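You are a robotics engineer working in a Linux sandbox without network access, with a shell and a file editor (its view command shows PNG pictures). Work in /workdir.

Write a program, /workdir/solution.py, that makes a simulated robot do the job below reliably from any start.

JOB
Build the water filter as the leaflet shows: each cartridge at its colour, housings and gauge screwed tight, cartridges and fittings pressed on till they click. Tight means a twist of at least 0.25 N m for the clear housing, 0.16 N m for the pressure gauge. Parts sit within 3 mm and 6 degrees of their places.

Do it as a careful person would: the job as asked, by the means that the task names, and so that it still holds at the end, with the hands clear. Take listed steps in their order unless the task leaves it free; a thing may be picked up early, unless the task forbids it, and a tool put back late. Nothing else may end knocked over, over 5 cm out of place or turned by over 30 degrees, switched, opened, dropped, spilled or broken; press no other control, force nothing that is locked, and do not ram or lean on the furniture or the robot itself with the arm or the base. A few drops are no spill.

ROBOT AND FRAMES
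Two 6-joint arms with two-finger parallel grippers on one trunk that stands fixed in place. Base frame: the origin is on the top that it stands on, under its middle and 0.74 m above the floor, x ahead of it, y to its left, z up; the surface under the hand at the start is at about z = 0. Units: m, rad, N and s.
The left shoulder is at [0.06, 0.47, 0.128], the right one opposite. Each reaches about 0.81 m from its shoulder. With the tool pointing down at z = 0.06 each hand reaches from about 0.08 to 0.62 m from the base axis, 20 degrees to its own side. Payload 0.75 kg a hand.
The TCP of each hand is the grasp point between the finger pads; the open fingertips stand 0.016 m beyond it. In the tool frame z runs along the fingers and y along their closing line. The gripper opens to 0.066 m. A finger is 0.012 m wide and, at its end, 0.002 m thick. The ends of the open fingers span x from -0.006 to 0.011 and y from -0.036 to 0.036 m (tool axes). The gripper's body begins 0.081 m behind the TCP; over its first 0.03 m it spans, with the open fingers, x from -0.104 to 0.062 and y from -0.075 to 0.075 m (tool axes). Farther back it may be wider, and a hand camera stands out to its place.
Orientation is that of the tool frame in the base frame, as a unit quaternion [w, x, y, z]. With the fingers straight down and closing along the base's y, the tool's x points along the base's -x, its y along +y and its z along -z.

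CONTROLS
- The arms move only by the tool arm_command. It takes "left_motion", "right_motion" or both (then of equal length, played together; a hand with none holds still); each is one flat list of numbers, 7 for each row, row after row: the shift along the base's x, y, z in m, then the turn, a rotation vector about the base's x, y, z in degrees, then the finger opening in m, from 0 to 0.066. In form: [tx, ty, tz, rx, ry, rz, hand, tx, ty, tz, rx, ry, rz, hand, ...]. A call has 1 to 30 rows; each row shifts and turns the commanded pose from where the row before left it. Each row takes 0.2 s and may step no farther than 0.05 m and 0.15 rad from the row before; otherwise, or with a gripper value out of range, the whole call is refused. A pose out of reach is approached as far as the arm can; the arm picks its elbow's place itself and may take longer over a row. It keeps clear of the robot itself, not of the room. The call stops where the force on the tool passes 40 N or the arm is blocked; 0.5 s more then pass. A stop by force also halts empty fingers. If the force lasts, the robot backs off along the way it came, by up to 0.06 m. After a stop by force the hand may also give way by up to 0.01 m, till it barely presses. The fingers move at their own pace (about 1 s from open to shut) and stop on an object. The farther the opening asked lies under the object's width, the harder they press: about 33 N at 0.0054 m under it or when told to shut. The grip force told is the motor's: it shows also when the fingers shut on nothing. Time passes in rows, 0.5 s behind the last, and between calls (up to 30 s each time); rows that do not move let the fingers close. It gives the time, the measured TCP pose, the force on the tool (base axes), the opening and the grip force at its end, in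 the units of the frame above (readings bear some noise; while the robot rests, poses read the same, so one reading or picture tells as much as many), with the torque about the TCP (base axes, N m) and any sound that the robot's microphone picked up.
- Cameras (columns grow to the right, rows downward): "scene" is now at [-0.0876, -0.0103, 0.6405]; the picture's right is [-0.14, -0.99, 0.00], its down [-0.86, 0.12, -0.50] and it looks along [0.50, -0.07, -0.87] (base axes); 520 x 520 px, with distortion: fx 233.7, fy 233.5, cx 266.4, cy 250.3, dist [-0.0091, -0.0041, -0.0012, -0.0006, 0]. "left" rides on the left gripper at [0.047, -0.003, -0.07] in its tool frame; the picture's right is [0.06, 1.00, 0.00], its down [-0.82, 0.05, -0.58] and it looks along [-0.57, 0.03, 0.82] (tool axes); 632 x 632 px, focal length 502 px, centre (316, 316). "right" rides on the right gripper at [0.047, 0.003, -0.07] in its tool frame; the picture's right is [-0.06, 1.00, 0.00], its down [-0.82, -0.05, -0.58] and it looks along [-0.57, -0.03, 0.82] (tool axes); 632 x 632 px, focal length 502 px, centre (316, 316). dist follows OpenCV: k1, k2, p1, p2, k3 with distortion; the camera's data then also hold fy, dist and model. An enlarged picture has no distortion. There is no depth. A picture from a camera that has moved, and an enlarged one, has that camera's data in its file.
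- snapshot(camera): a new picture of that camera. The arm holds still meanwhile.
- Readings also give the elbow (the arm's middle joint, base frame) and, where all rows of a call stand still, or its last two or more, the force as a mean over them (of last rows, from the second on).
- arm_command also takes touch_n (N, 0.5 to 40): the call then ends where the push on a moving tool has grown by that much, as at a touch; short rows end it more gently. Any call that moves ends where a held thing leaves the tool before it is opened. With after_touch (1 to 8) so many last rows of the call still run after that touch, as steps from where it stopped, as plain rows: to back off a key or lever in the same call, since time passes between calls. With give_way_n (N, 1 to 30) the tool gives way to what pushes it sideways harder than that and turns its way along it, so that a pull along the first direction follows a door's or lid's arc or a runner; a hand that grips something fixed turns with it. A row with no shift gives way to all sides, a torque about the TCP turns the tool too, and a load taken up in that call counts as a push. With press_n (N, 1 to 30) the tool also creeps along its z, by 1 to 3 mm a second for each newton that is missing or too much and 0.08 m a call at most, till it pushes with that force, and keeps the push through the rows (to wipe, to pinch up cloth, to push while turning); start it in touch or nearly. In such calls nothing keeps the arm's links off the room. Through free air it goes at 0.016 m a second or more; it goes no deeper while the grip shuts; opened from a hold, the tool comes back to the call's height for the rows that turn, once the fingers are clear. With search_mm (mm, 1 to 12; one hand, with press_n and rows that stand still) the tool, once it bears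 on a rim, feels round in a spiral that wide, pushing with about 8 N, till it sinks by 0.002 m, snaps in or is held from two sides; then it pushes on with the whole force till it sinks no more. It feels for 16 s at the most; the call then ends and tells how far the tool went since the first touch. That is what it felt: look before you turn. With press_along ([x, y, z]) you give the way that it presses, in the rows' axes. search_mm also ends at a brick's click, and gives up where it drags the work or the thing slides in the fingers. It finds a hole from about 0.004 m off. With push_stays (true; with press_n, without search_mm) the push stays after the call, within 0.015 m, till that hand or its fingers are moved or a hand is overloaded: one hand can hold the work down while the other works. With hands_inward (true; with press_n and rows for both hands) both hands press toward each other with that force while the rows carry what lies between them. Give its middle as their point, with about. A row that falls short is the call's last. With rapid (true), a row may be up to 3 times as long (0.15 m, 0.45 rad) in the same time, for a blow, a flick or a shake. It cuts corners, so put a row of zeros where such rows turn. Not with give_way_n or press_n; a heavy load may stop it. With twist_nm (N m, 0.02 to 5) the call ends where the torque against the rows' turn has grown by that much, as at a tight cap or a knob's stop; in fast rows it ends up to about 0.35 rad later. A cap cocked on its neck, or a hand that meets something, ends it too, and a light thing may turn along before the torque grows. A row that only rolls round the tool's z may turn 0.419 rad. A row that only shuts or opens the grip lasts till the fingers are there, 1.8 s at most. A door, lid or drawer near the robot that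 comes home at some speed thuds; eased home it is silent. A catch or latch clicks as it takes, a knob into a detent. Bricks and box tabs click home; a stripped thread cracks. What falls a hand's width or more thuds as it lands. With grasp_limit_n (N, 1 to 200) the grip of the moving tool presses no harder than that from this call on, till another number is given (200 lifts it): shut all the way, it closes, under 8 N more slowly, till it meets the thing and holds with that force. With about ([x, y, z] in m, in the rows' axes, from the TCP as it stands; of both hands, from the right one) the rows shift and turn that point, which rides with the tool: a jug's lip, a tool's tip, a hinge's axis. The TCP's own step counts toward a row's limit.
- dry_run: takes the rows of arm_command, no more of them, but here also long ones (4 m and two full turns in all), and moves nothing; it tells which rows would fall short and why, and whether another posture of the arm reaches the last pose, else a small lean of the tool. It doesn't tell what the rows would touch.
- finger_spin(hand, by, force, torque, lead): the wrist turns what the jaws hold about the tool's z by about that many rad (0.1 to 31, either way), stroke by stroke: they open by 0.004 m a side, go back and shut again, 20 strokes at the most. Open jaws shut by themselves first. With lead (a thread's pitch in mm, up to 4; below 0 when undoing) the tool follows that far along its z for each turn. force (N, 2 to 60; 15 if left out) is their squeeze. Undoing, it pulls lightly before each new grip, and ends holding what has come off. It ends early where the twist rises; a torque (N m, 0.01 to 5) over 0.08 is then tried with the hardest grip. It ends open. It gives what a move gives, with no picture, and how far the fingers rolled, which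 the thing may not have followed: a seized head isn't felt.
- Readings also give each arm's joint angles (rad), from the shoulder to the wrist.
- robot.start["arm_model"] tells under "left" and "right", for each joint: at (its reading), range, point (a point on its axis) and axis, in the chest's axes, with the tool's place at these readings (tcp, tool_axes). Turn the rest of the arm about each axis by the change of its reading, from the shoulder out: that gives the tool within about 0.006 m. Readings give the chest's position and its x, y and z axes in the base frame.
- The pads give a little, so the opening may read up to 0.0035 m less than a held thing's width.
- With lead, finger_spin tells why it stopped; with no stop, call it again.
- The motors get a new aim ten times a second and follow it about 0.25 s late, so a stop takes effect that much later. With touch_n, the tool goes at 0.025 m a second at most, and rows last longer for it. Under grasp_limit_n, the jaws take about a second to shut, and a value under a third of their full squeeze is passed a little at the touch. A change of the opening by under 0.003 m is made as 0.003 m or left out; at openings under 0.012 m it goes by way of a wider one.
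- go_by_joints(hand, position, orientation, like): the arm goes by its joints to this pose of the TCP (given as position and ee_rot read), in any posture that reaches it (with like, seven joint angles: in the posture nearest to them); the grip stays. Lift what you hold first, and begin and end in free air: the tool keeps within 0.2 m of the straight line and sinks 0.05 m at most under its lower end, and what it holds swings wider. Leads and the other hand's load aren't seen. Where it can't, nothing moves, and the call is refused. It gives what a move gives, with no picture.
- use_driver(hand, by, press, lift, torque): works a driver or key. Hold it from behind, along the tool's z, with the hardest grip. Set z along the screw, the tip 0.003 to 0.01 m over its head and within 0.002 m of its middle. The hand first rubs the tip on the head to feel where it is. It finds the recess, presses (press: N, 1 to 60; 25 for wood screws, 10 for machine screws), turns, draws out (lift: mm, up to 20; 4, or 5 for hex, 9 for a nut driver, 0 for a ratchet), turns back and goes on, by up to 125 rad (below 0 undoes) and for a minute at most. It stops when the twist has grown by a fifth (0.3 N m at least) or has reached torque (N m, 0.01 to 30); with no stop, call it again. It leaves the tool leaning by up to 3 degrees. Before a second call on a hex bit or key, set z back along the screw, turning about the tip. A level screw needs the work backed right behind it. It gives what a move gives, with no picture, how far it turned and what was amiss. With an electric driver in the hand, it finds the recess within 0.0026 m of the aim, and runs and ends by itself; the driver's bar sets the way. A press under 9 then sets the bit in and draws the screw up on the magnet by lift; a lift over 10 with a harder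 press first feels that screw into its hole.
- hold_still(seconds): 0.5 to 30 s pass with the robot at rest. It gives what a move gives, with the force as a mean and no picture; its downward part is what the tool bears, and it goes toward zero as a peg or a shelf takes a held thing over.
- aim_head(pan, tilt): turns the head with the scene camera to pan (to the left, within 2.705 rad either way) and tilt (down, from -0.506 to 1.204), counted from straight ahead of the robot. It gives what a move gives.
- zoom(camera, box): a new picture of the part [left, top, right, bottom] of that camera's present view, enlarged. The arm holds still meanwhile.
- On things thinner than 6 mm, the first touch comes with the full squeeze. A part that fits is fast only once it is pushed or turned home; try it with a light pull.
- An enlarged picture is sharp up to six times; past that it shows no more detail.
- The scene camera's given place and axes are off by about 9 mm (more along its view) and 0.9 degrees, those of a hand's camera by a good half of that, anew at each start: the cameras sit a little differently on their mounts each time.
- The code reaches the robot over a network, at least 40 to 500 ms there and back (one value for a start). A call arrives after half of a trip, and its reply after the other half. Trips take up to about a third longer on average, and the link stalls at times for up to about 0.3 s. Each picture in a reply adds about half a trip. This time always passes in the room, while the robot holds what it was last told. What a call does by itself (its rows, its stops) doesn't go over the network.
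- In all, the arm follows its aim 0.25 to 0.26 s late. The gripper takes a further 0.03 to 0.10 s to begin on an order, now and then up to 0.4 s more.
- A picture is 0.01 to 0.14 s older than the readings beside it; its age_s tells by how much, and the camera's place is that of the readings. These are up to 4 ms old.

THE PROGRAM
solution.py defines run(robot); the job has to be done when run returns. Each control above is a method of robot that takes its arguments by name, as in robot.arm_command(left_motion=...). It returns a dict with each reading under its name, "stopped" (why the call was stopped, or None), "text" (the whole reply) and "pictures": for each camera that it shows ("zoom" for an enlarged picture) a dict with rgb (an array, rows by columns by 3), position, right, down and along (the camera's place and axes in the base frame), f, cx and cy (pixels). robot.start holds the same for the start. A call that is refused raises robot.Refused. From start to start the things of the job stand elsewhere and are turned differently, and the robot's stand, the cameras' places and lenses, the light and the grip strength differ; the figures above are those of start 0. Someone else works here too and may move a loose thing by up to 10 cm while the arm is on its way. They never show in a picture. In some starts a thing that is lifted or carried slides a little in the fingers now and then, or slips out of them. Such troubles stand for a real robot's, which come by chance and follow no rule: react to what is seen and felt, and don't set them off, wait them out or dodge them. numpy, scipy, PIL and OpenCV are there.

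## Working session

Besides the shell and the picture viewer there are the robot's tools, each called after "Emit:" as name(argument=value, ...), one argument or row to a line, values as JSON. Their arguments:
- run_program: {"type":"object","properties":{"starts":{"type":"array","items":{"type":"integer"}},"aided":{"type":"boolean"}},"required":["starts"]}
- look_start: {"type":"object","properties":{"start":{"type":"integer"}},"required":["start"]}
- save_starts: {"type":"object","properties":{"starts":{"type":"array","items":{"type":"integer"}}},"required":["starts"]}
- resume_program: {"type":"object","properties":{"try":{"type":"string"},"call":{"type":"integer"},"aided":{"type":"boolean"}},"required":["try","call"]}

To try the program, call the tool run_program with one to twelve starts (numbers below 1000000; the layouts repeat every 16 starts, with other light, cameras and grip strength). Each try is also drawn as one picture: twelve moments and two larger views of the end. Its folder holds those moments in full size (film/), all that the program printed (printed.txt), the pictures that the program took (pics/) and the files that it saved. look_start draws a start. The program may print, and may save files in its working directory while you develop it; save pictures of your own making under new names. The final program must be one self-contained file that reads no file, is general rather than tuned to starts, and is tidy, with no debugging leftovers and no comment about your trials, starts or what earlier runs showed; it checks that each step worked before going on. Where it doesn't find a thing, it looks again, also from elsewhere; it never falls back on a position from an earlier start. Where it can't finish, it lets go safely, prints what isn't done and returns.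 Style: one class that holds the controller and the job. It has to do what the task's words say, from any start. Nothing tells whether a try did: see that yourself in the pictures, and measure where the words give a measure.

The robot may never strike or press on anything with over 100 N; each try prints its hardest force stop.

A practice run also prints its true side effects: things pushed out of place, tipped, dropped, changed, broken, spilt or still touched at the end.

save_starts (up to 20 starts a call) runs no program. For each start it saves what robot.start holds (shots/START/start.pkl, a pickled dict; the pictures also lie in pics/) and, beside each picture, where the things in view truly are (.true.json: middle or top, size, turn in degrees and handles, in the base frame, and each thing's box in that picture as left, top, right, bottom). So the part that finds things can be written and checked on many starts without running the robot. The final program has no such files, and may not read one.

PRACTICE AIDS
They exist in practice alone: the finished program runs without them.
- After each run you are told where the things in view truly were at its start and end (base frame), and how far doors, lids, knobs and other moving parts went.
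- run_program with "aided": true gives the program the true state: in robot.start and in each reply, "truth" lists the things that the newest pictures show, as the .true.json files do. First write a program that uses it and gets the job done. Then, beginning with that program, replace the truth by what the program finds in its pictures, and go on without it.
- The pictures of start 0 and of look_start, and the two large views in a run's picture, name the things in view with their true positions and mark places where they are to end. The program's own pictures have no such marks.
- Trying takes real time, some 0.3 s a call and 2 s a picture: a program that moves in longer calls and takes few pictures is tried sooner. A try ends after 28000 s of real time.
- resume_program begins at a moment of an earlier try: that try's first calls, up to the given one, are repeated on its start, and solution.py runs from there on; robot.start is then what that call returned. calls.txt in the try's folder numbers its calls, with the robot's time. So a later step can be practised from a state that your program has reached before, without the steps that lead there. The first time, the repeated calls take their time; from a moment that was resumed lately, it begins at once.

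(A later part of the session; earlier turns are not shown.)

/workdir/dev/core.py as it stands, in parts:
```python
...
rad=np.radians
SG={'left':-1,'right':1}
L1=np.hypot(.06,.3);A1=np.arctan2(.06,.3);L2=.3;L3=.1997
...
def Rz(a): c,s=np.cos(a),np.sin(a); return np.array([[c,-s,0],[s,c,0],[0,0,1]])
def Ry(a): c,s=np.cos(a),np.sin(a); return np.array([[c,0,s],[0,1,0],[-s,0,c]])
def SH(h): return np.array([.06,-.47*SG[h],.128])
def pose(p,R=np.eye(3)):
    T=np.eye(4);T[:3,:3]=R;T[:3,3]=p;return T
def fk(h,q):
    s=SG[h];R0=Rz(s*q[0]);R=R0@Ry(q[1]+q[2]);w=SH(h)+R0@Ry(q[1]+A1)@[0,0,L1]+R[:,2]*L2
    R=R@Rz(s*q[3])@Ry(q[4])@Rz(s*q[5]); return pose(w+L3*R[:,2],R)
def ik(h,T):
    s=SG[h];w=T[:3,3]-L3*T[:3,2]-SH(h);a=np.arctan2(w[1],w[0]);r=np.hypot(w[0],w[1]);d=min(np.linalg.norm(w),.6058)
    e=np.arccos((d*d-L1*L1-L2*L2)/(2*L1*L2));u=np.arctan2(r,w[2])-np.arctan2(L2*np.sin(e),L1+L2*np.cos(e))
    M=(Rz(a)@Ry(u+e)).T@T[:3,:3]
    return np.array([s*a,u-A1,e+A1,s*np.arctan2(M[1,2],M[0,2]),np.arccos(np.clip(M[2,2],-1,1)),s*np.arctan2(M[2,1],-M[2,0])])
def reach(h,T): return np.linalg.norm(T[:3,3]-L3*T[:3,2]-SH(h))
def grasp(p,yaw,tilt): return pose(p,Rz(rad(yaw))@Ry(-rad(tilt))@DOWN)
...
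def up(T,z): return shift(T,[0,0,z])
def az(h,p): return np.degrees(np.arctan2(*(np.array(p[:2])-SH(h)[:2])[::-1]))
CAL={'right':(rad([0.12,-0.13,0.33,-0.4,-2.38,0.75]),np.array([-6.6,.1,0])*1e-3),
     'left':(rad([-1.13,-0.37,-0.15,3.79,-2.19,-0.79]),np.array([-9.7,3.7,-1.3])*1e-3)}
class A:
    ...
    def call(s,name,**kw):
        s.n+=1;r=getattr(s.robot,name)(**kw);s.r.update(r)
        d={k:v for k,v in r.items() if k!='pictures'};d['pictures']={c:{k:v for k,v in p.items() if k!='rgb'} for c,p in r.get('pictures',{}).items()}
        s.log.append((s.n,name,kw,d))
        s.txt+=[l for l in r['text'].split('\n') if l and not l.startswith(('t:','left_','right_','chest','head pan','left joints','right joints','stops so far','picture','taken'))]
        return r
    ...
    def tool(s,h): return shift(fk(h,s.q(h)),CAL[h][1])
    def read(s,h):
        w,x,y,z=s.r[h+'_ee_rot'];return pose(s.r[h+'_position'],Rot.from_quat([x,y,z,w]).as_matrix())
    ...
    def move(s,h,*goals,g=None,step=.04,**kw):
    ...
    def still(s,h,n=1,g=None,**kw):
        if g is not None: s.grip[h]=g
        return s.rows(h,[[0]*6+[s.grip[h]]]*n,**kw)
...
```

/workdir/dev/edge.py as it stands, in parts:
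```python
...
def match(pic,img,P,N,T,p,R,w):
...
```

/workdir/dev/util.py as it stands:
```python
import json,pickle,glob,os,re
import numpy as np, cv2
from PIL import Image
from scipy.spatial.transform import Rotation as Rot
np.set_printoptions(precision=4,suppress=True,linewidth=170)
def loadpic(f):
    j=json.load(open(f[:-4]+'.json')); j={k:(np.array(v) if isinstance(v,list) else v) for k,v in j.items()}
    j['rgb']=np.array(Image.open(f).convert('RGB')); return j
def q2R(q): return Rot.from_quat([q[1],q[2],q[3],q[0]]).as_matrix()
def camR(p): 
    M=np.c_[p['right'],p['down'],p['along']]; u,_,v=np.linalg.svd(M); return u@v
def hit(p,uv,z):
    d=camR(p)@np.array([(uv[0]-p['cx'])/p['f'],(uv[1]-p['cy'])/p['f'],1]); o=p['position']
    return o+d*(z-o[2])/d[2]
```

```bash
cd /workdir; grep -v "^==" dev/tab.txt | awk '{print}' | wc -l; python3 - <<'E'
import re
cur=None;out={}
for l in open('dev/tab.txt'):
    if l.startswith('=='): cur=l.split()[1];print('\n'+l.strip()[:70],end='\n  ');continue
    m=re.match(r'\s+(.*?) \[(.*?),(.*?),',l)
    n=m.group(1)
    k={'black cartridge':'K','white cartridge':'W','green cartridge':'G','blue knob':'kn','clear housing':'H','filter base':'B','inlet elbow':'el','pressure gauge':'ga','red seal ring':'r','swan neck spout':'sp','yellow month wheel':'wh'}.get(n)
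    if k: print(f"{k}({float(m.group(2))*100:.0f},{float(m.group(3))*100:.0f})",end=' ')
E
cat dev/test.py; cat dev/mont.py; cat dev/meas.py
```

```text
256

== 0 [0.3648, 0.2021, 0.2231] [0.3383, -0.1008, 0.2227] [-0.141, 1.047
  K(25,10) kn(49,-34) H(24,-28) H(38,-32) H(52,-25) B(36,-5) G(46,18) el(17,29) ga(35,33) r(49,0) r(50,-7) r(51,-14) sp(29,-44) W(30,22) wh(17,22) 
== 1 [0.3494, 0.2793, 0.275] [0.39, -0.6214, 0.2099] [-0.103, 1.014] [
  K(16,11) kn(13,-22) H(22,-39) H(24,-27) H(45,-22) G(38,25) el(8,19) ga(37,37) r(48,5) r(49,-2) r(51,-8) sp(45,-37) W(21,30) wh(32,27) 
== 2 [0.3033, 0.1804, 0.2442] [0.3407, -0.0914, 0.2225] [0.04, 1.1] [-
  K(10,18) kn(38,-39) H(12,-27) H(30,-30) H(44,-25) B(32,0) G(31,26) el(39,26) ga(42,43) r(45,-1) r(46,-8) r(48,-16) sp(8,-10) W(21,30) wh(13,4) 
== 3 [0.388, 0.3512, 0.2714] [0.3954, -0.4709, 0.2033] [-0.042, 1.037]
  K(19,16) kn(12,4) H(22,-36) H(26,-25) H(50,-20) G(44,23) el(25,42) ga(28,33) r(48,6) r(50,-1) r(52,-8) sp(11,-17) W(35,25) wh(18,23) 
== 4 [0.3308, 0.3022, 0.2245] [0.3458, -0.0697, 0.2218] [-0.017, 0.906
  K(26,21) kn(42,-46) H(21,-24) H(26,-34) H(50,-25) B(36,-5) G(44,20) el(21,40) ga(48,38) r(53,-16) r(54,-8) r(54,-1) sp(39,-31) W(33,27) wh(18,30) 
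== 5 [0.3327, 0.2537, 0.2848] [0.3466, -0.0654, 0.2484] [-0.096, 1.025
  K(15,6) kn(35,-44) H(14,-33) H(17,-22) H(30,-30) B(32,-5) G(39,20) el(28,34) ga(42,39) r(47,-18) r(48,-11) r(49,-4) sp(55,-31) W(28,25) wh(16,28) 
== 6 [0.3065, 0.2854, 0.3124] [0.3957, -0.4695, 0.2034] [-0.005, 1.021
  K(9,34) kn(21,-46) H(4,-10) H(18,-28) H(37,-25) G(39,15) el(9,21) ga(31,34) r(39,-12) r(41,-5) r(43,2) sp(48,-30) W(30,27) wh(18,42) 
== 7 [0.3374, 0.2456, 0.224] [0.2843, -0.0515, 0.2686] [-0.084, 0.96] 
  K(19,23) kn(28,-38) H(7,-17) H(28,-25) H(57,-27) B(36,0) G(45,23) el(20,-6) ga(45,37) r(48,-10) r(48,-3) r(48,4) sp(18,-26) W(39,26) wh(31,30) 
== 8 [0.354, 0.2769, 0.2706] [0.285, -0.0467, 0.247] [-0.07, 0.916] [-
  K(15,10) kn(25,-12) H(17,-35) H(31,-29) H(40,-29) B(36,0) G(37,28) el(23,20) ga(41,35) r(49,4) r(49,-3) r(49,-10) sp(33,-42) W(30,23) wh(48,45) 
== 9 [0.302, 0.1825, 0.2471] [0.3367, -0.1059, 0.2225] [-0.075, 0.925]
  K(12,4) kn(22,-5) H(11,-31) H(24,-26) H(40,-31) B(36,-5) G(42,29) el(18,32) ga(34,33) r(49,3) r(49,-4) r(49,-12) sp(63,-16) W(34,19) wh(24,5) 
== 10 [0.3506, 0.2931, 0.2801] [0.3473, -0.0624, 0.2221] [-0.066, 1.03
  K(8,16) kn(37,-30) H(18,-16) H(25,-26) H(54,-19) B(32,0) G(40,27) el(43,19) ga(38,47) r(45,-10) r(45,-3) r(45,4) sp(26,-40) W(21,28) wh(14,11) 
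== 11 [0.3963, 0.3512, 0.2535] [0.3803, -0.6406, 0.2149] [0.007, 0.929
  K(14,14) kn(31,-44) H(21,-32) H(41,-32) H(52,-22) G(43,20) el(37,36) ga(37,27) r(52,-13) r(52,-6) r(53,1) sp(17,-6) W(29,22) wh(16,36) 
== 12 [0.2689, 0.2304, 0.316] [0.3757, -0.649, 0.2123] [-0.173, 0.981]
  K(15,14) kn(32,-42) H(23,-27) H(34,-30) H(55,-32) G(39,19) el(15,30) ga(36,40) r(52,-16) r(52,-8) r(53,-1) sp(32,-51) W(36,26) wh(36,31) 
== 13 [0.3047, 0.1794, 0.2775] [0.3435, -0.0809, 0.222] [-0.162, 1.1] 
  K(20,18) H(5,-31) H(31,-37) H(44,-33) B(36,-5) G(48,6) el(16,10) ga(48,34) r(53,-17) r(53,-10) r(53,-2) sp(19,-32) W(41,24) wh(21,32) 
== 14 [0.2961, 0.2957, 0.3515] [0.2888, 0.0015, 0.2216] [-0.059, 0.983
  K(24,25) H(17,-20) H(35,-29) H(54,-16) B(32,0) G(43,18) el(13,30) ga(40,34) r(44,-9) r(44,-2) r(44,6) sp(43,-42) W(32,28) wh(26,40) 
== 15 [0.3752, 0.3359, 0.2509] [0.3519, -0.0335, 0.2213] [-0.058, 0.96
  K(24,23) kn(6,-21) H(25,-25) H(41,-29) H(55,-20) B(36,0) G(48,23) el(14,33) ga(34,42) r(48,-5) r(48,2) r(48,9) W(41,28) wh(13,5) def carry(b,h,name,c,z,yaw,tilt,op,seat,yaw2,clear):
    c=np.array([*c,0]);G=grasp(c+[0,0,z],yaw,tilt)
    b.move(h,up(G,.13),g=op); b.move(h,up(G,.025)); b.move(h,up(G,.008),step=.006); b.settle(h,G,step=.004,tol=.001); b.show(h,'at')
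    b.still(h,1,g=0); b.show(h,'shut',name,c); G=b.tool(h); c[:2]=b.last['centre'][:2]
    S=about(shift(G,seat-c),seat,[0,0,rad(yaw2-yaw)])
    b.move(h,up(G,clear),step=.03); b.move(h,up(S,clear-seat[2])); return S
def run(robot):
    b=A(robot); base=np.array([.365,-.05,0])
    b.move('right',up(b.tool('right'),.1),grasp([.25,-.5,.28],0,0))
    h='left'
    for name,c,sy,yaw,tilt,yaw2 in [('green cartridge',(.445,.196),-.082,-35,42,-61)]:
        seat=base+[.02,sy,.053]
        S=carry(b,h,name,c,.076,yaw,tilt,.06,seat,yaw2,.155)
        b.move(h,up(S,.045)); b.move(h,up(S,.028),step=.006); b.settle(h,up(S,.021),step=.004); b.show(h,'over',name)
        b.still(h,5,press_n=22,search_mm=3,press_along=[0,0,-1]); b.show(h,'search',name)
        b.still(h,10,press_n=26,press_along=[0,0,-1]); b.show(h,'press',name)
        b.still(h,1,g=.06); b.move(h,up(S,.08)); b.show(h,'end',name)
    b.move('left',grasp([.25,.5,.25],0,0))
    h='right'; name='clear housing'; seat=base+[.02,-.082,.039]
    S=carry(b,h,name,(.498,-.248),.120,27,10,.066,seat,46,.175)
    b.move(h,up(S,.118),step=.006); b.settle(h,up(S,.11),step=.004); b.show(h,'above',name)
    b.move(h,up(S,.04),step=.012); b.move(h,up(S,.026),step=.005); b.settle(h,up(S,.019),step=.004); b.show(h,'over',name)
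    b.still(h,5,press_n=8,search_mm=3,press_along=[0,0,-1]); b.show(h,'search',name)
    b.still(h,1,g=.066); b.show(h,'open',name)
    G=grasp([*seat[:2],b.last['centre'][2]+.064-.006],46,0); b.settle(h,G,step=.004); b.show(h,'regrip',name)
    for k in range(4):
        b.call('finger_spin',hand=h,by=6,force=30,torque=.3,lead=2); b.show(h,'spin',name); print(b.r['right_wrist_torque'])
    b.save()
import sys
from PIL import Image
out=sys.argv[1]; cols=int(sys.argv[2]); size=int(sys.argv[3]); fs=sys.argv[4:]
rows=(len(fs)+cols-1)//cols
im=Image.new('RGB',(cols*size,rows*size))
from PIL import ImageDraw
for i,f in enumerate(fs):
    a=Image.open(f).convert('RGB'); a=a.resize((size,size*a.size[1]//a.size[0]),Image.LANCZOS)
    ImageDraw.Draw(a).text((3,3),f.split('/')[-1],fill=(255,255,0))
    im.paste(a,((i%cols)*size,(i//cols)*size))
im.save(out)
from util import *
from lib1 import *
exec(open('lib2.py').read())
run='../runs/007_start4'
log=pickle.load(open(run+'/log.pkl','rb'))
def truecam(h,st,pic):
    q=np.array(st[h+'_joint angles'])[[0,1,3,4,5,6]];pr,Rr=np.array(st[h+'_position']),q2R(st[h+'_ee_rot'])
    p0,R0=fk(h,q);p1,R1=fk(h,q+CAL[h][0]);Rt=R1@R0.T@Rr;pt=p1+pr-p0+CAL[h][3]
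    return pt+Rt@(Rr.T@(pic['position']-pr)+CAL[h][1]),Rt@Rot.from_rotvec(CAL[h][2]).as_matrix()@Rr.T@camR(pic)
def truetool(h,st):
    p,R=fk(h,np.array(st[h+'_joint angles'])[[0,1,3,4,5,6]]+CAL[h][0]);return p+CAL[h][3],R
def rect(rgb,p,R,pic,o,a,b,xr,yr,k):
    X,Y=np.meshgrid(np.arange(xr[0]*k,xr[1]*k)/k,np.arange(yr[1]*k,yr[0]*k,-1)/k)
    P=o+X[...,None]*a*1e-3+Y[...,None]*b*1e-3;q=(P-p)@R
    im=cv2.remap(rgb,(q[...,0]/q[...,2]*pic['f']+pic['cx']).astype('f4'),(q[...,1]/q[...,2]*pic['f']+pic['cy']).astype('f4'),cv2.INTER_CUBIC)
    im=(255*(im/255)**.6).astype('u1');ov=im.copy()
    for x in range(xr[0],xr[1],10): cv2.line(ov,((x-xr[0])*k,0),((x-xr[0])*k,9999),(0,255,255),1); x%20==0 and cv2.putText(im,str(x),((x-xr[0])*k,12),0,.4,(255,0,0))
    for y in range(yr[0],yr[1],10): cv2.line(ov,(0,(yr[1]-y)*k),(9999,(yr[1]-y)*k),(0,255,255),1); cv2.putText(im,str(y),(0,(yr[1]-y)*k),0,.4,(255,0,0))
    return cv2.addWeighted(im,.75,ov,.25,0)
if __name__=='__main__':
    st={};ims=[]
    for n,name,kw,d in log:
        st.update(d)
        if name=='snapshot' and len(ims)<2:
            pic=d['pictures']['left'];p,R=truecam('left',st,pic);o,T=truetool('right',st)
            ims.append(rect(np.array(Image.open(f'{run}/g{len(ims)}.png')),p,R,pic,o,T[:,1-len(ims)],-T[:,2],(-110,110),(-30,240),3))
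    Image.fromarray(np.hstack(ims)).save('a.png')
```

View /workdir/start0/pics/000_scene.png

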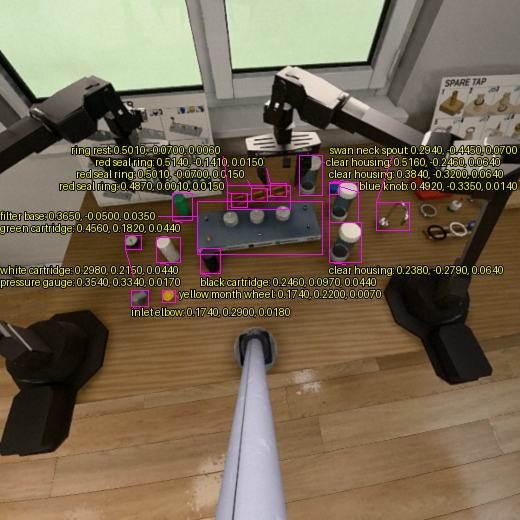

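```bash
cd /workdir/dev; ls ../runs/010_start2 ../runs/014_start4 | head -40; cat > tq.py <<'E'
exec(open('core.py').read())
import sys
def jac(h,q):
    T=fk(h,q);J=np.zeros((6,6))
    for i in range(6):
        U=fk(h,q+1e-6*np.eye(6)[i]);J[:3,i]=(U[:3,3]-T[:3,3])/1e-6;J[3:,i]=Rot.from_matrix(U[:3,:3]@T[:3,:3].T).as_rotvec()/1e-6
    return J
def rd(d,h):
    w,x,y,z=d[h+'_ee_rot'];return pose(d[h+'_position'],Rot.from_quat([x,y,z,w]).as_matrix())
for run in ['010_start2','010_start4','010_start9']:
    log=pickle.load(open(f'../runs/{run}/log.pkl','rb'))
    st=pickle.load(open(f'../shots/{run.split("start")[1]}/start.pkl','rb'))
    for h in SG:
        aim=rd(st,h);X=[];Y=[]
        for n,name,kw,d in log:
            if name!='arm_command' or h+'_motion' not in kw: continue
            if d['stopped'] or 'out of reach' in d['text']: break
            for r in np.reshape(kw[h+'_motion'],(-1,7)): aim=pose(aim[:3,3]+r[:3],Rot.from_rotvec(rad(r[3:6])).as_matrix()@aim[:3,:3])
            q=ik(h,rd(d,h));tau=jac(h,q).T@np.r_[d[h+'_ft_force'],d[h+'_wrist_torque']]
            X.append(tau);Y.append(ik(h,aim)-q)
        if len(X)<5: continue
        X=np.array(X);Y=np.degrees(np.array(Y));print(run,h,len(X))
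        for i in range(6):
            c=np.polyfit(X[:,i],Y[:,i],1);print('  j',i,'slope deg/Nm %.2f kp %.0f off %.2f rms %.3f  sd lag %.3f tau range %.2f %.2f'%(c[0],-57.3/c[0],c[1],np.std(Y[:,i]-np.polyval(c,X[:,i])),Y[:,i].std(),*np.percentile(X[:,i],[10,90])))
print(log[-1][3]['text'])
E
python3 tq.py
```

```text
../runs/010_start2:
calls.txt
film
film.png
log.pkl
pics
printed.txt
solution.py

../runs/014_start4:
012_shut.png
020_over.png
022_search.png
025_end.png
034_shut.png
042_over.png
044_search.png
047_end.png
057_shut.png
064_above.png
070_over.png
072_search.png
074_open.png
calls.txt
film
film.png
log.pkl
pics
printed.txt
solution.py
010_start2 left 82
  j 0 slope deg/Nm -0.11 kp 540 off 0.45 rms 0.194  sd lag 0.195 tau range -0.26 0.24
  j 1 slope deg/Nm -0.88 kp 65 off -0.14 rms 0.323  sd lag 0.590 tau range -0.65 0.79
  j 2 slope deg/Nm -0.53 kp 108 off -0.08 rms 0.300  sd lag 0.422 tau range -0.82 0.59
  j 3 slope deg/Nm -0.66 kp 87 off -0.94 rms 0.297  sd lag 0.303 tau range -0.13 0.11
  j 4 slope deg/Nm -0.73 kp 78 off -0.45 rms 0.245  sd lag 0.308 tau range -0.36 0.21
  j 5 slope deg/Nm -3.53 kp 16 off 0.79 rms 0.289  sd lag 0.305 tau range -0.03 0.04
010_start2 right 82
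  j 0 slope deg/Nm -0.06 kp 909 off 0.62 rms 0.166  sd lag 0.167 tau range -0.24 0.30
  j 1 slope deg/Nm -0.97 kp 59 off 0.01 rms 0.331  sd lag 0.620 tau range -0.64 0.73
  j 2 slope deg/Nm -0.50 kp 115 off 0.24 rms 0.304  sd lag 0.396 tau range -0.69 0.69
  j 3 slope deg/Nm -0.79 kp 72 off -1.22 rms 0.344  sd lag 0.353 tau range -0.13 0.13
  j 4 slope deg/Nm -0.47 kp 122 off -0.73 rms 0.262  sd lag 0.287 tau range -0.33 0.23
  j 5 slope deg/Nm -1.57 kp 37 off 1.02 rms 0.408  sd lag 0.410 tau range -0.03 0.03
010_start4 left 82
  j 0 slope deg/Nm -0.27 kp 213 off 0.30 rms 0.154  sd lag 0.161 tau range -0.24 0.23
  j 1 slope deg/Nm -0.82 kp 70 off -0.15 rms 0.304  sd lag 0.558 tau range -0.59 0.76
  j 2 slope deg/Nm -0.46 kp 124 off -0.22 rms 0.288  sd lag 0.368 tau range -0.63 0.68
  j 3 slope deg/Nm -0.91 kp 63 off -0.55 rms 0.276  sd lag 0.292 tau range -0.13 0.12
  j 4 slope deg/Nm -0.59 kp 97 off -0.15 rms 0.266  sd lag 0.298 tau range -0.32 0.15
  j 5 slope deg/Nm -3.25 kp 18 off 0.50 rms 0.294  sd lag 0.307 tau range -0.04 0.03
010_start4 right 82
  j 0 slope deg/Nm -0.17 kp 339 off 0.69 rms 0.163  sd lag 0.167 tau range -0.28 0.30
  j 1 slope deg/Nm -0.91 kp 63 off 0.21 rms 0.353  sd lag 0.625 tau range -0.47 0.84
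  j 2 slope deg/Nm -0.57 kp 101 off 0.13 rms 0.457  sd lag 0.555 tau range -0.74 0.73
  j 3 slope deg/Nm -1.11 kp 51 off -1.29 rms 0.375  sd lag 0.396 tau range -0.14 0.15
  j 4 slope deg/Nm -0.52 kp 110 off -0.81 rms 0.366  sd lag 0.393 tau range -0.46 0.16
  j 5 slope deg/Nm -2.94 kp 19 off 1.05 rms 0.468  sd lag 0.475 tau range -0.04 0.03
010_start9 left 82
  j 0 slope deg/Nm 0.09 kp -604 off 0.41 rms 0.152  sd lag 0.153 tau range -0.24 0.34
  j 1 slope deg/Nm -0.92 kp 62 off -0.17 rms 0.329  sd lag 0.595 tau range -0.52 0.86
  j 2 slope deg/Nm -0.40 kp 142 off -0.06 rms 0.250  sd lag 0.325 tau range -0.71 0.60
  j 3 slope deg/Nm -0.73 kp 78 off -0.85 rms 0.287  sd lag 0.297 tau range -0.15 0.13
  j 4 slope deg/Nm -0.61 kp 94 off -0.44 rms 0.325  sd lag 0.354 tau range -0.40 0.17
  j 5 slope deg/Nm -4.21 kp 14 off 0.69 rms 0.353  sd lag 0.370 tau range -0.04 0.02
010_start9 right 82
  j 0 slope deg/Nm -0.09 kp 647 off 0.52 rms 0.132  sd lag 0.133 tau range -0.23 0.29
  j 1 slope deg/Nm -0.94 kp 61 off -0.04 rms 0.334  sd lag 0.612 tau range -0.55 0.83
  j 2 slope deg/Nm -0.55 kp 104 off 0.22 rms 0.284  sd lag 0.424 tau range -0.72 0.66
  j 3 slope deg/Nm -0.54 kp 106 off -1.12 rms 0.334  sd lag 0.338 tau range -0.12 0.12
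  j 4 slope deg/Nm -0.52 kp 110 off -0.79 rms 0.298  sd lag 0.328 tau range -0.39 0.26
  j 5 slope deg/Nm -5.14 kp 11 off 0.83 rms 0.397  sd lag 0.418 tau range -0.04 0.03
t: 81.0
left_position: [0.4042, 0.1571, 0.1756]
left_ee_rot: [0.164, 0.331, 0.925, -0.088]
left_ft_force: [0.5, -0.2, 0.8]
left_mean force: [0.51, -0.53, 1.22]
left_wrist_torque: [-0.01, -0.08, 0.01]
left_grip_width: 0.066
left_grip_force: 0.1
left_joint angles: [0.719, 0.131, 0.0, 1.63, 0.049, 1.012, 0.016]
left_elbow: [0.1338, 0.4051, 0.4179]
right_position: [0.4041, -0.1566, 0.1787]
right_ee_rot: [0.165, -0.33, 0.925, 0.091]
right_ft_force: [0.7, 0.2, 0.9]
right_mean force: [0.28, 0.37, 1.19]
right_wrist_torque: [0.05, -0.11, 0.02]
right_grip_width: 0.066
right_grip_force: 0.0
right_joint angles: [0.719, 0.126, 0.0, 1.625, 0.056, 1.016, 0.012]
right_elbow: [0.1328, -0.406, 0.418]
left joints allow a turn about the tool's z of: [2.967, -2.967]
right joints allow a turn about the tool's z of: [2.967, -2.967]
chest position: [0.0, -0.0001, 0.1281]
chest axes: [[1.0, 0.0, 0.0], [0.0, 1.0, 0.0], [0.0, 0.0, 1.0]]
head pan, tilt: [-0.075, 0.925]
```

```bash
cd /workdir/dev; cat > tq.py <<'E'
exec(open('core.py').read())
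from scipy.optimize import least_squares
def jac(h,q):
    T=fk(h,q);J=np.zeros((6,6))
    for i in range(6):
        U=fk(h,q+1e-6*np.eye(6)[i]);J[:3,i]=(U[:3,3]-T[:3,3])/1e-6;J[3:,i]=Rot.from_matrix(U[:3,:3]@T[:3,:3].T).as_rotvec()/1e-6
    return J
def rd(d,h):
    w,x,y,z=d[h+'_ee_rot'];return pose(d[h+'_position'],Rot.from_quat([x,y,z,w]).as_matrix())
def grav(h,q):
    def U(q):
        T=fk(h,q);p=T[:3,3];R=T[:3,:3]; R0=Rz(SG[h]*q[0]); e=SH(h)+R0@Ry(q[1]+A1)@[0,0,L1]; w=p-L3*R[:,2]
        com=w+R[:,2]*.095-R[:,0]*.03
        return 9.81*(.6*com[2]+.12*w[2]+.7*(w[2]+e[2])/2+.8*(e[2]*.7))
    return np.array([-(U(q+1e-5*e)-U(q))/1e-5 for e in np.eye(6)])
for run in ['010_start2','010_start9']:
    log=pickle.load(open(f'../runs/{run}/log.pkl','rb'))
    st=pickle.load(open(f'../shots/{run.split("start")[1]}/start.pkl','rb'))
    for h in SG:
        aim=rd(st,h);X=[];Q=[];A_=[];M=[]
        for n,name,kw,d in log:
            if name!='arm_command' or h+'_motion' not in kw: continue
            if d['stopped'] or 'out of reach' in d['text']: print('brk');break
            for r in np.reshape(kw[h+'_motion'],(-1,7)): aim=pose(aim[:3,3]+r[:3],Rot.from_rotvec(rad(r[3:6])).as_matrix()@aim[:3,:3])
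            q=ik(h,rd(d,h));tau=jac(h,q).T@np.r_[d.get(h+'_mean force',d[h+'_ft_force']),d[h+'_wrist_torque']]
            X.append(tau);Q.append(q);A_.append(aim);M.append(h+'_mean force' in d)
        X=np.array(X);Q=np.array(Q);Gq=np.array([grav(h,q) for q in Q]);R0=rd(st,h)[:3,:3]
        def lag(x): return np.degrees(np.array([ik(h,pose(a[:3,3]+x[:3],a[:3,:3]@Rot.from_rotvec(x[3:6]).as_matrix())) for a in A_])-Q)
        def res(x): return (lag(x)-X*x[6:12]-Gq*x[12:18]).ravel()
        r=least_squares(res,np.zeros(18),loss='soft_l1',f_scale=.1);x=r.x
        print(run,h,sum(M),'off',x[:3]*1000,np.degrees(x[3:6]),'\n  k',x[6:12],'\n  g',x[12:18],'\n  rms',r.fun.reshape(-1,6).std(0),'\n  meanG',Gq.mean(0))
E
python3 tq.py; sed -n 1,200p ../runs/010_start2/solution.py | tail -25
```

```text
010_start2 left 12 off [-0.8056  1.3035  6.0247] [ 0.7163 -0.4446 -0.0132] 
  k [-0.1199 -0.839  -0.596  -0.393  -0.8176 -4.5839] 
  g [-11.0737  -0.1656  -0.0926   1.9931   0.1153  11.218 ] 
  rms [0.1932 0.2967 0.2712 0.2138 0.2058 0.2146] 
  meanG [ 0.      4.9185  3.3934 -0.0113  0.2759  0.0033]
010_start2 right 12 off [4.3042 2.4569 8.1419] [-0.9647 -0.7757  0.0306] 
  k [-0.1332 -0.8877 -0.4851 -1.0749 -0.6305 -0.5628] 
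  g [21.013   0.0632 -0.4584 -1.1892  0.0297  4.344 ] 
  rms [0.1676 0.2844 0.2818 0.1984 0.2365 0.2564] 
  meanG [ 0.      4.9109  3.3971 -0.0143  0.2765  0.0039]
010_start9 left 12 off [ 5.6292 -4.1431  8.095 ] [ 0.7028 -1.1072 -0.0274] 
  k [ 0.1043 -0.8844 -0.4014 -0.5984 -0.8383 -3.3116] 
  g [116.367    0.0608  -0.5978  -2.2385  -0.079   10.9262] 
  rms [0.1552 0.2811 0.2022 0.185  0.2985 0.2326] 
  meanG [ 0.      4.9229  3.393  -0.0104  0.2756  0.003 ]
010_start9 right 12 off [2.6842 1.8303 9.5035] [-0.9301 -0.9958  0.0844] 
  k [-0.1582 -0.9157 -0.5646 -0.6845 -0.6431 -3.133 ] 
  g [ 8.8803 -0.0493 -0.3569 -1.8643 -0.5604  8.8492] 
  rms [0.1376 0.2975 0.2117 0.2011 0.265  0.2148] 
  meanG [ 0.      4.9135  3.3958 -0.013   0.2757  0.0037]
def pick(b,h,c,z,R,op,name,**kw):
    c=np.array([c[0],c[1],z])
    b.to(h,[c[0],c[1],max(.17,z+.06)],R,g=op,n=1); b.to(h,c-R[:,2]*.04,R); b.to(h,c-R[:,2]*.012,R,step=.015,n=1); b.to(h,c,R,step=.006,tol=.0015,n=3); show(b,h,'at')
    b.rel(h,[0,0,0],g=0,**kw); show(b,h,'shut'); truth(b,h,name,'shut')
    b.rel(h,[0,0,.05],n=3); truth(b,h,name,'lift')
    return c
def run(robot):
    b=B(robot)
    print(repr(robot.start['right_position']),repr(robot.start['right_joint angles']),robot.start['pictures']['right']['position'],robot.start['pictures']['right']['right'])
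    def both(qs,n=1,hold=0):
        kw={}
        for h in qs:
            p0,R0=b.cmd[h]; p,R=fk(h,qs[h]); b.cmd[h]=(p,R)
            kw[h+'_motion']=[float(x) for x in (list((p-p0)/n)+list(np.degrees(Rot.from_matrix(R@R0.T).as_rotvec())/n)+[.066])*n+([0]*6+[.066])*hold]
        return b.call('arm_command',**kw)
    for p,tilt in [((.35,.2,.2),0),((.42,.1,.19),25)]:
        Q={}
        for h in('left','right'):
            P=np.array(p)*[1,-SG[h],1]+[0,-.06*SG[h],0]; R=tool(h,P,tilt,0); b.go(h,P,R); Q[h]=ik(h,P,R)
        for d in [1]*6+[-1]*12+[1]*10:
            Q={h:Q[h]+rad(.25)*d*np.array([1,1,1,2,2,2]) for h in Q}; both(Q)
        b.call('hold_still',seconds=3)
        for d in [-6,6,-6,6,-3,3]:
            Q={h:Q[h]+rad(.5)*d*np.array([.7,.7,.7,1,1,1]) for h in Q}; both(Q,n=1 if abs(d)<6 else 2); both(Q)
    b.save()
```

```bash
cd /workdir; cat > dev/test.py <<'E'
import cv2
for h in CAL: CAL[h]=(np.zeros(6),np.zeros(3))
def run(robot):
    b=A(robot);V=[]
    def keep(r,cam,h=None):
        p=dict(r['pictures'][cam]);p['rgb']=cv2.imencode('.png',p['rgb'])[1]
        V.append(dict(pic=p,h=h,truth=r['truth'],read={k:v for k,v in b.r.items() if k not in('pictures','truth','text')}))
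    for h in SG:
        T=b.tool(h);b.move(h,up(T,max(0,.26-T[2,3])),grasp([.24,-.5*SG[h],.27],0,0))
    b.call('aim_head',pan=0.,tilt=1.05)
    r=b.call('snapshot',camera='scene');keep(r,'scene');p=r['pictures']['scene']
    def uv(P):
        d=np.array(P)-p['position'];return np.array([d@p['right'],d@p['down']])/(d@p['along'])*p['f']+[p['cx'],p['cy']]
    l,rr=uv([.2,.56,0])[0],uv([.2,-.56,0])[0];t,bt=uv([.68,0,.1])[1],uv([0,0,0])[1];w=bt-t
    print(l,rr,t,bt)
    for x in(l,rr-w): keep(b.call('zoom',camera='scene',box=[float(v) for v in(x,t,x+w,bt)]),'zoom')
    w=(rr-l)/3
    for x in range(3):
        for y in(t,bt-w): keep(b.call('zoom',camera='scene',box=[float(v) for v in(l+x*w,y,l+x*w+w,y+w)]),'zoom')
    B=[t for v in V for t in v['truth'] if t['name']=='filter base']
    c=np.array(B[0]['centre']);c[2]=.04
    keep(b.call('zoom',camera='scene',box=[float(v) for v in(*(uv(c)-70),*(uv(c)+70))]),'zoom')
    for h in SG:
        for dy,yaw,tilt,z in[(0,0,0,.26),(.05,-65,0,.21),(.05,-40,20,.2),(0,0,25,.2),(.05,45,15,.22),(.07,80,0,.21),(.1,10,-22,.22),(.15,125,0,.21),(.15,-120,0,.21)]:
            tg=c+[0,-dy*SG[h],0];R=grasp(tg,az(h,tg)+yaw,tilt)[:3,:3];a=R@[-.57,0,.82];o=R@[.047,0,-.07]
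            D=(tg[2]-o[2]-z)/a[2];G=pose(tg-D*a-o,R)
            if reach(h,G)>.595 or np.hypot(*G[:2,3])<.17: print(h,yaw,'skip');continue
            b.move(h,G);b.still(h,2);keep(b.call('snapshot',camera=h),h,h)
        b.move(h,grasp([.24,-.5*SG[h],.27],0,0))
    print([t for t in b.txt if 'reach' in t or 'stop' in t][:4])
    pickle.dump(V,open('views.pkl','wb'))
E
cat dev/core.py dev/test.py > solution.py
```

```text
(no output)
```

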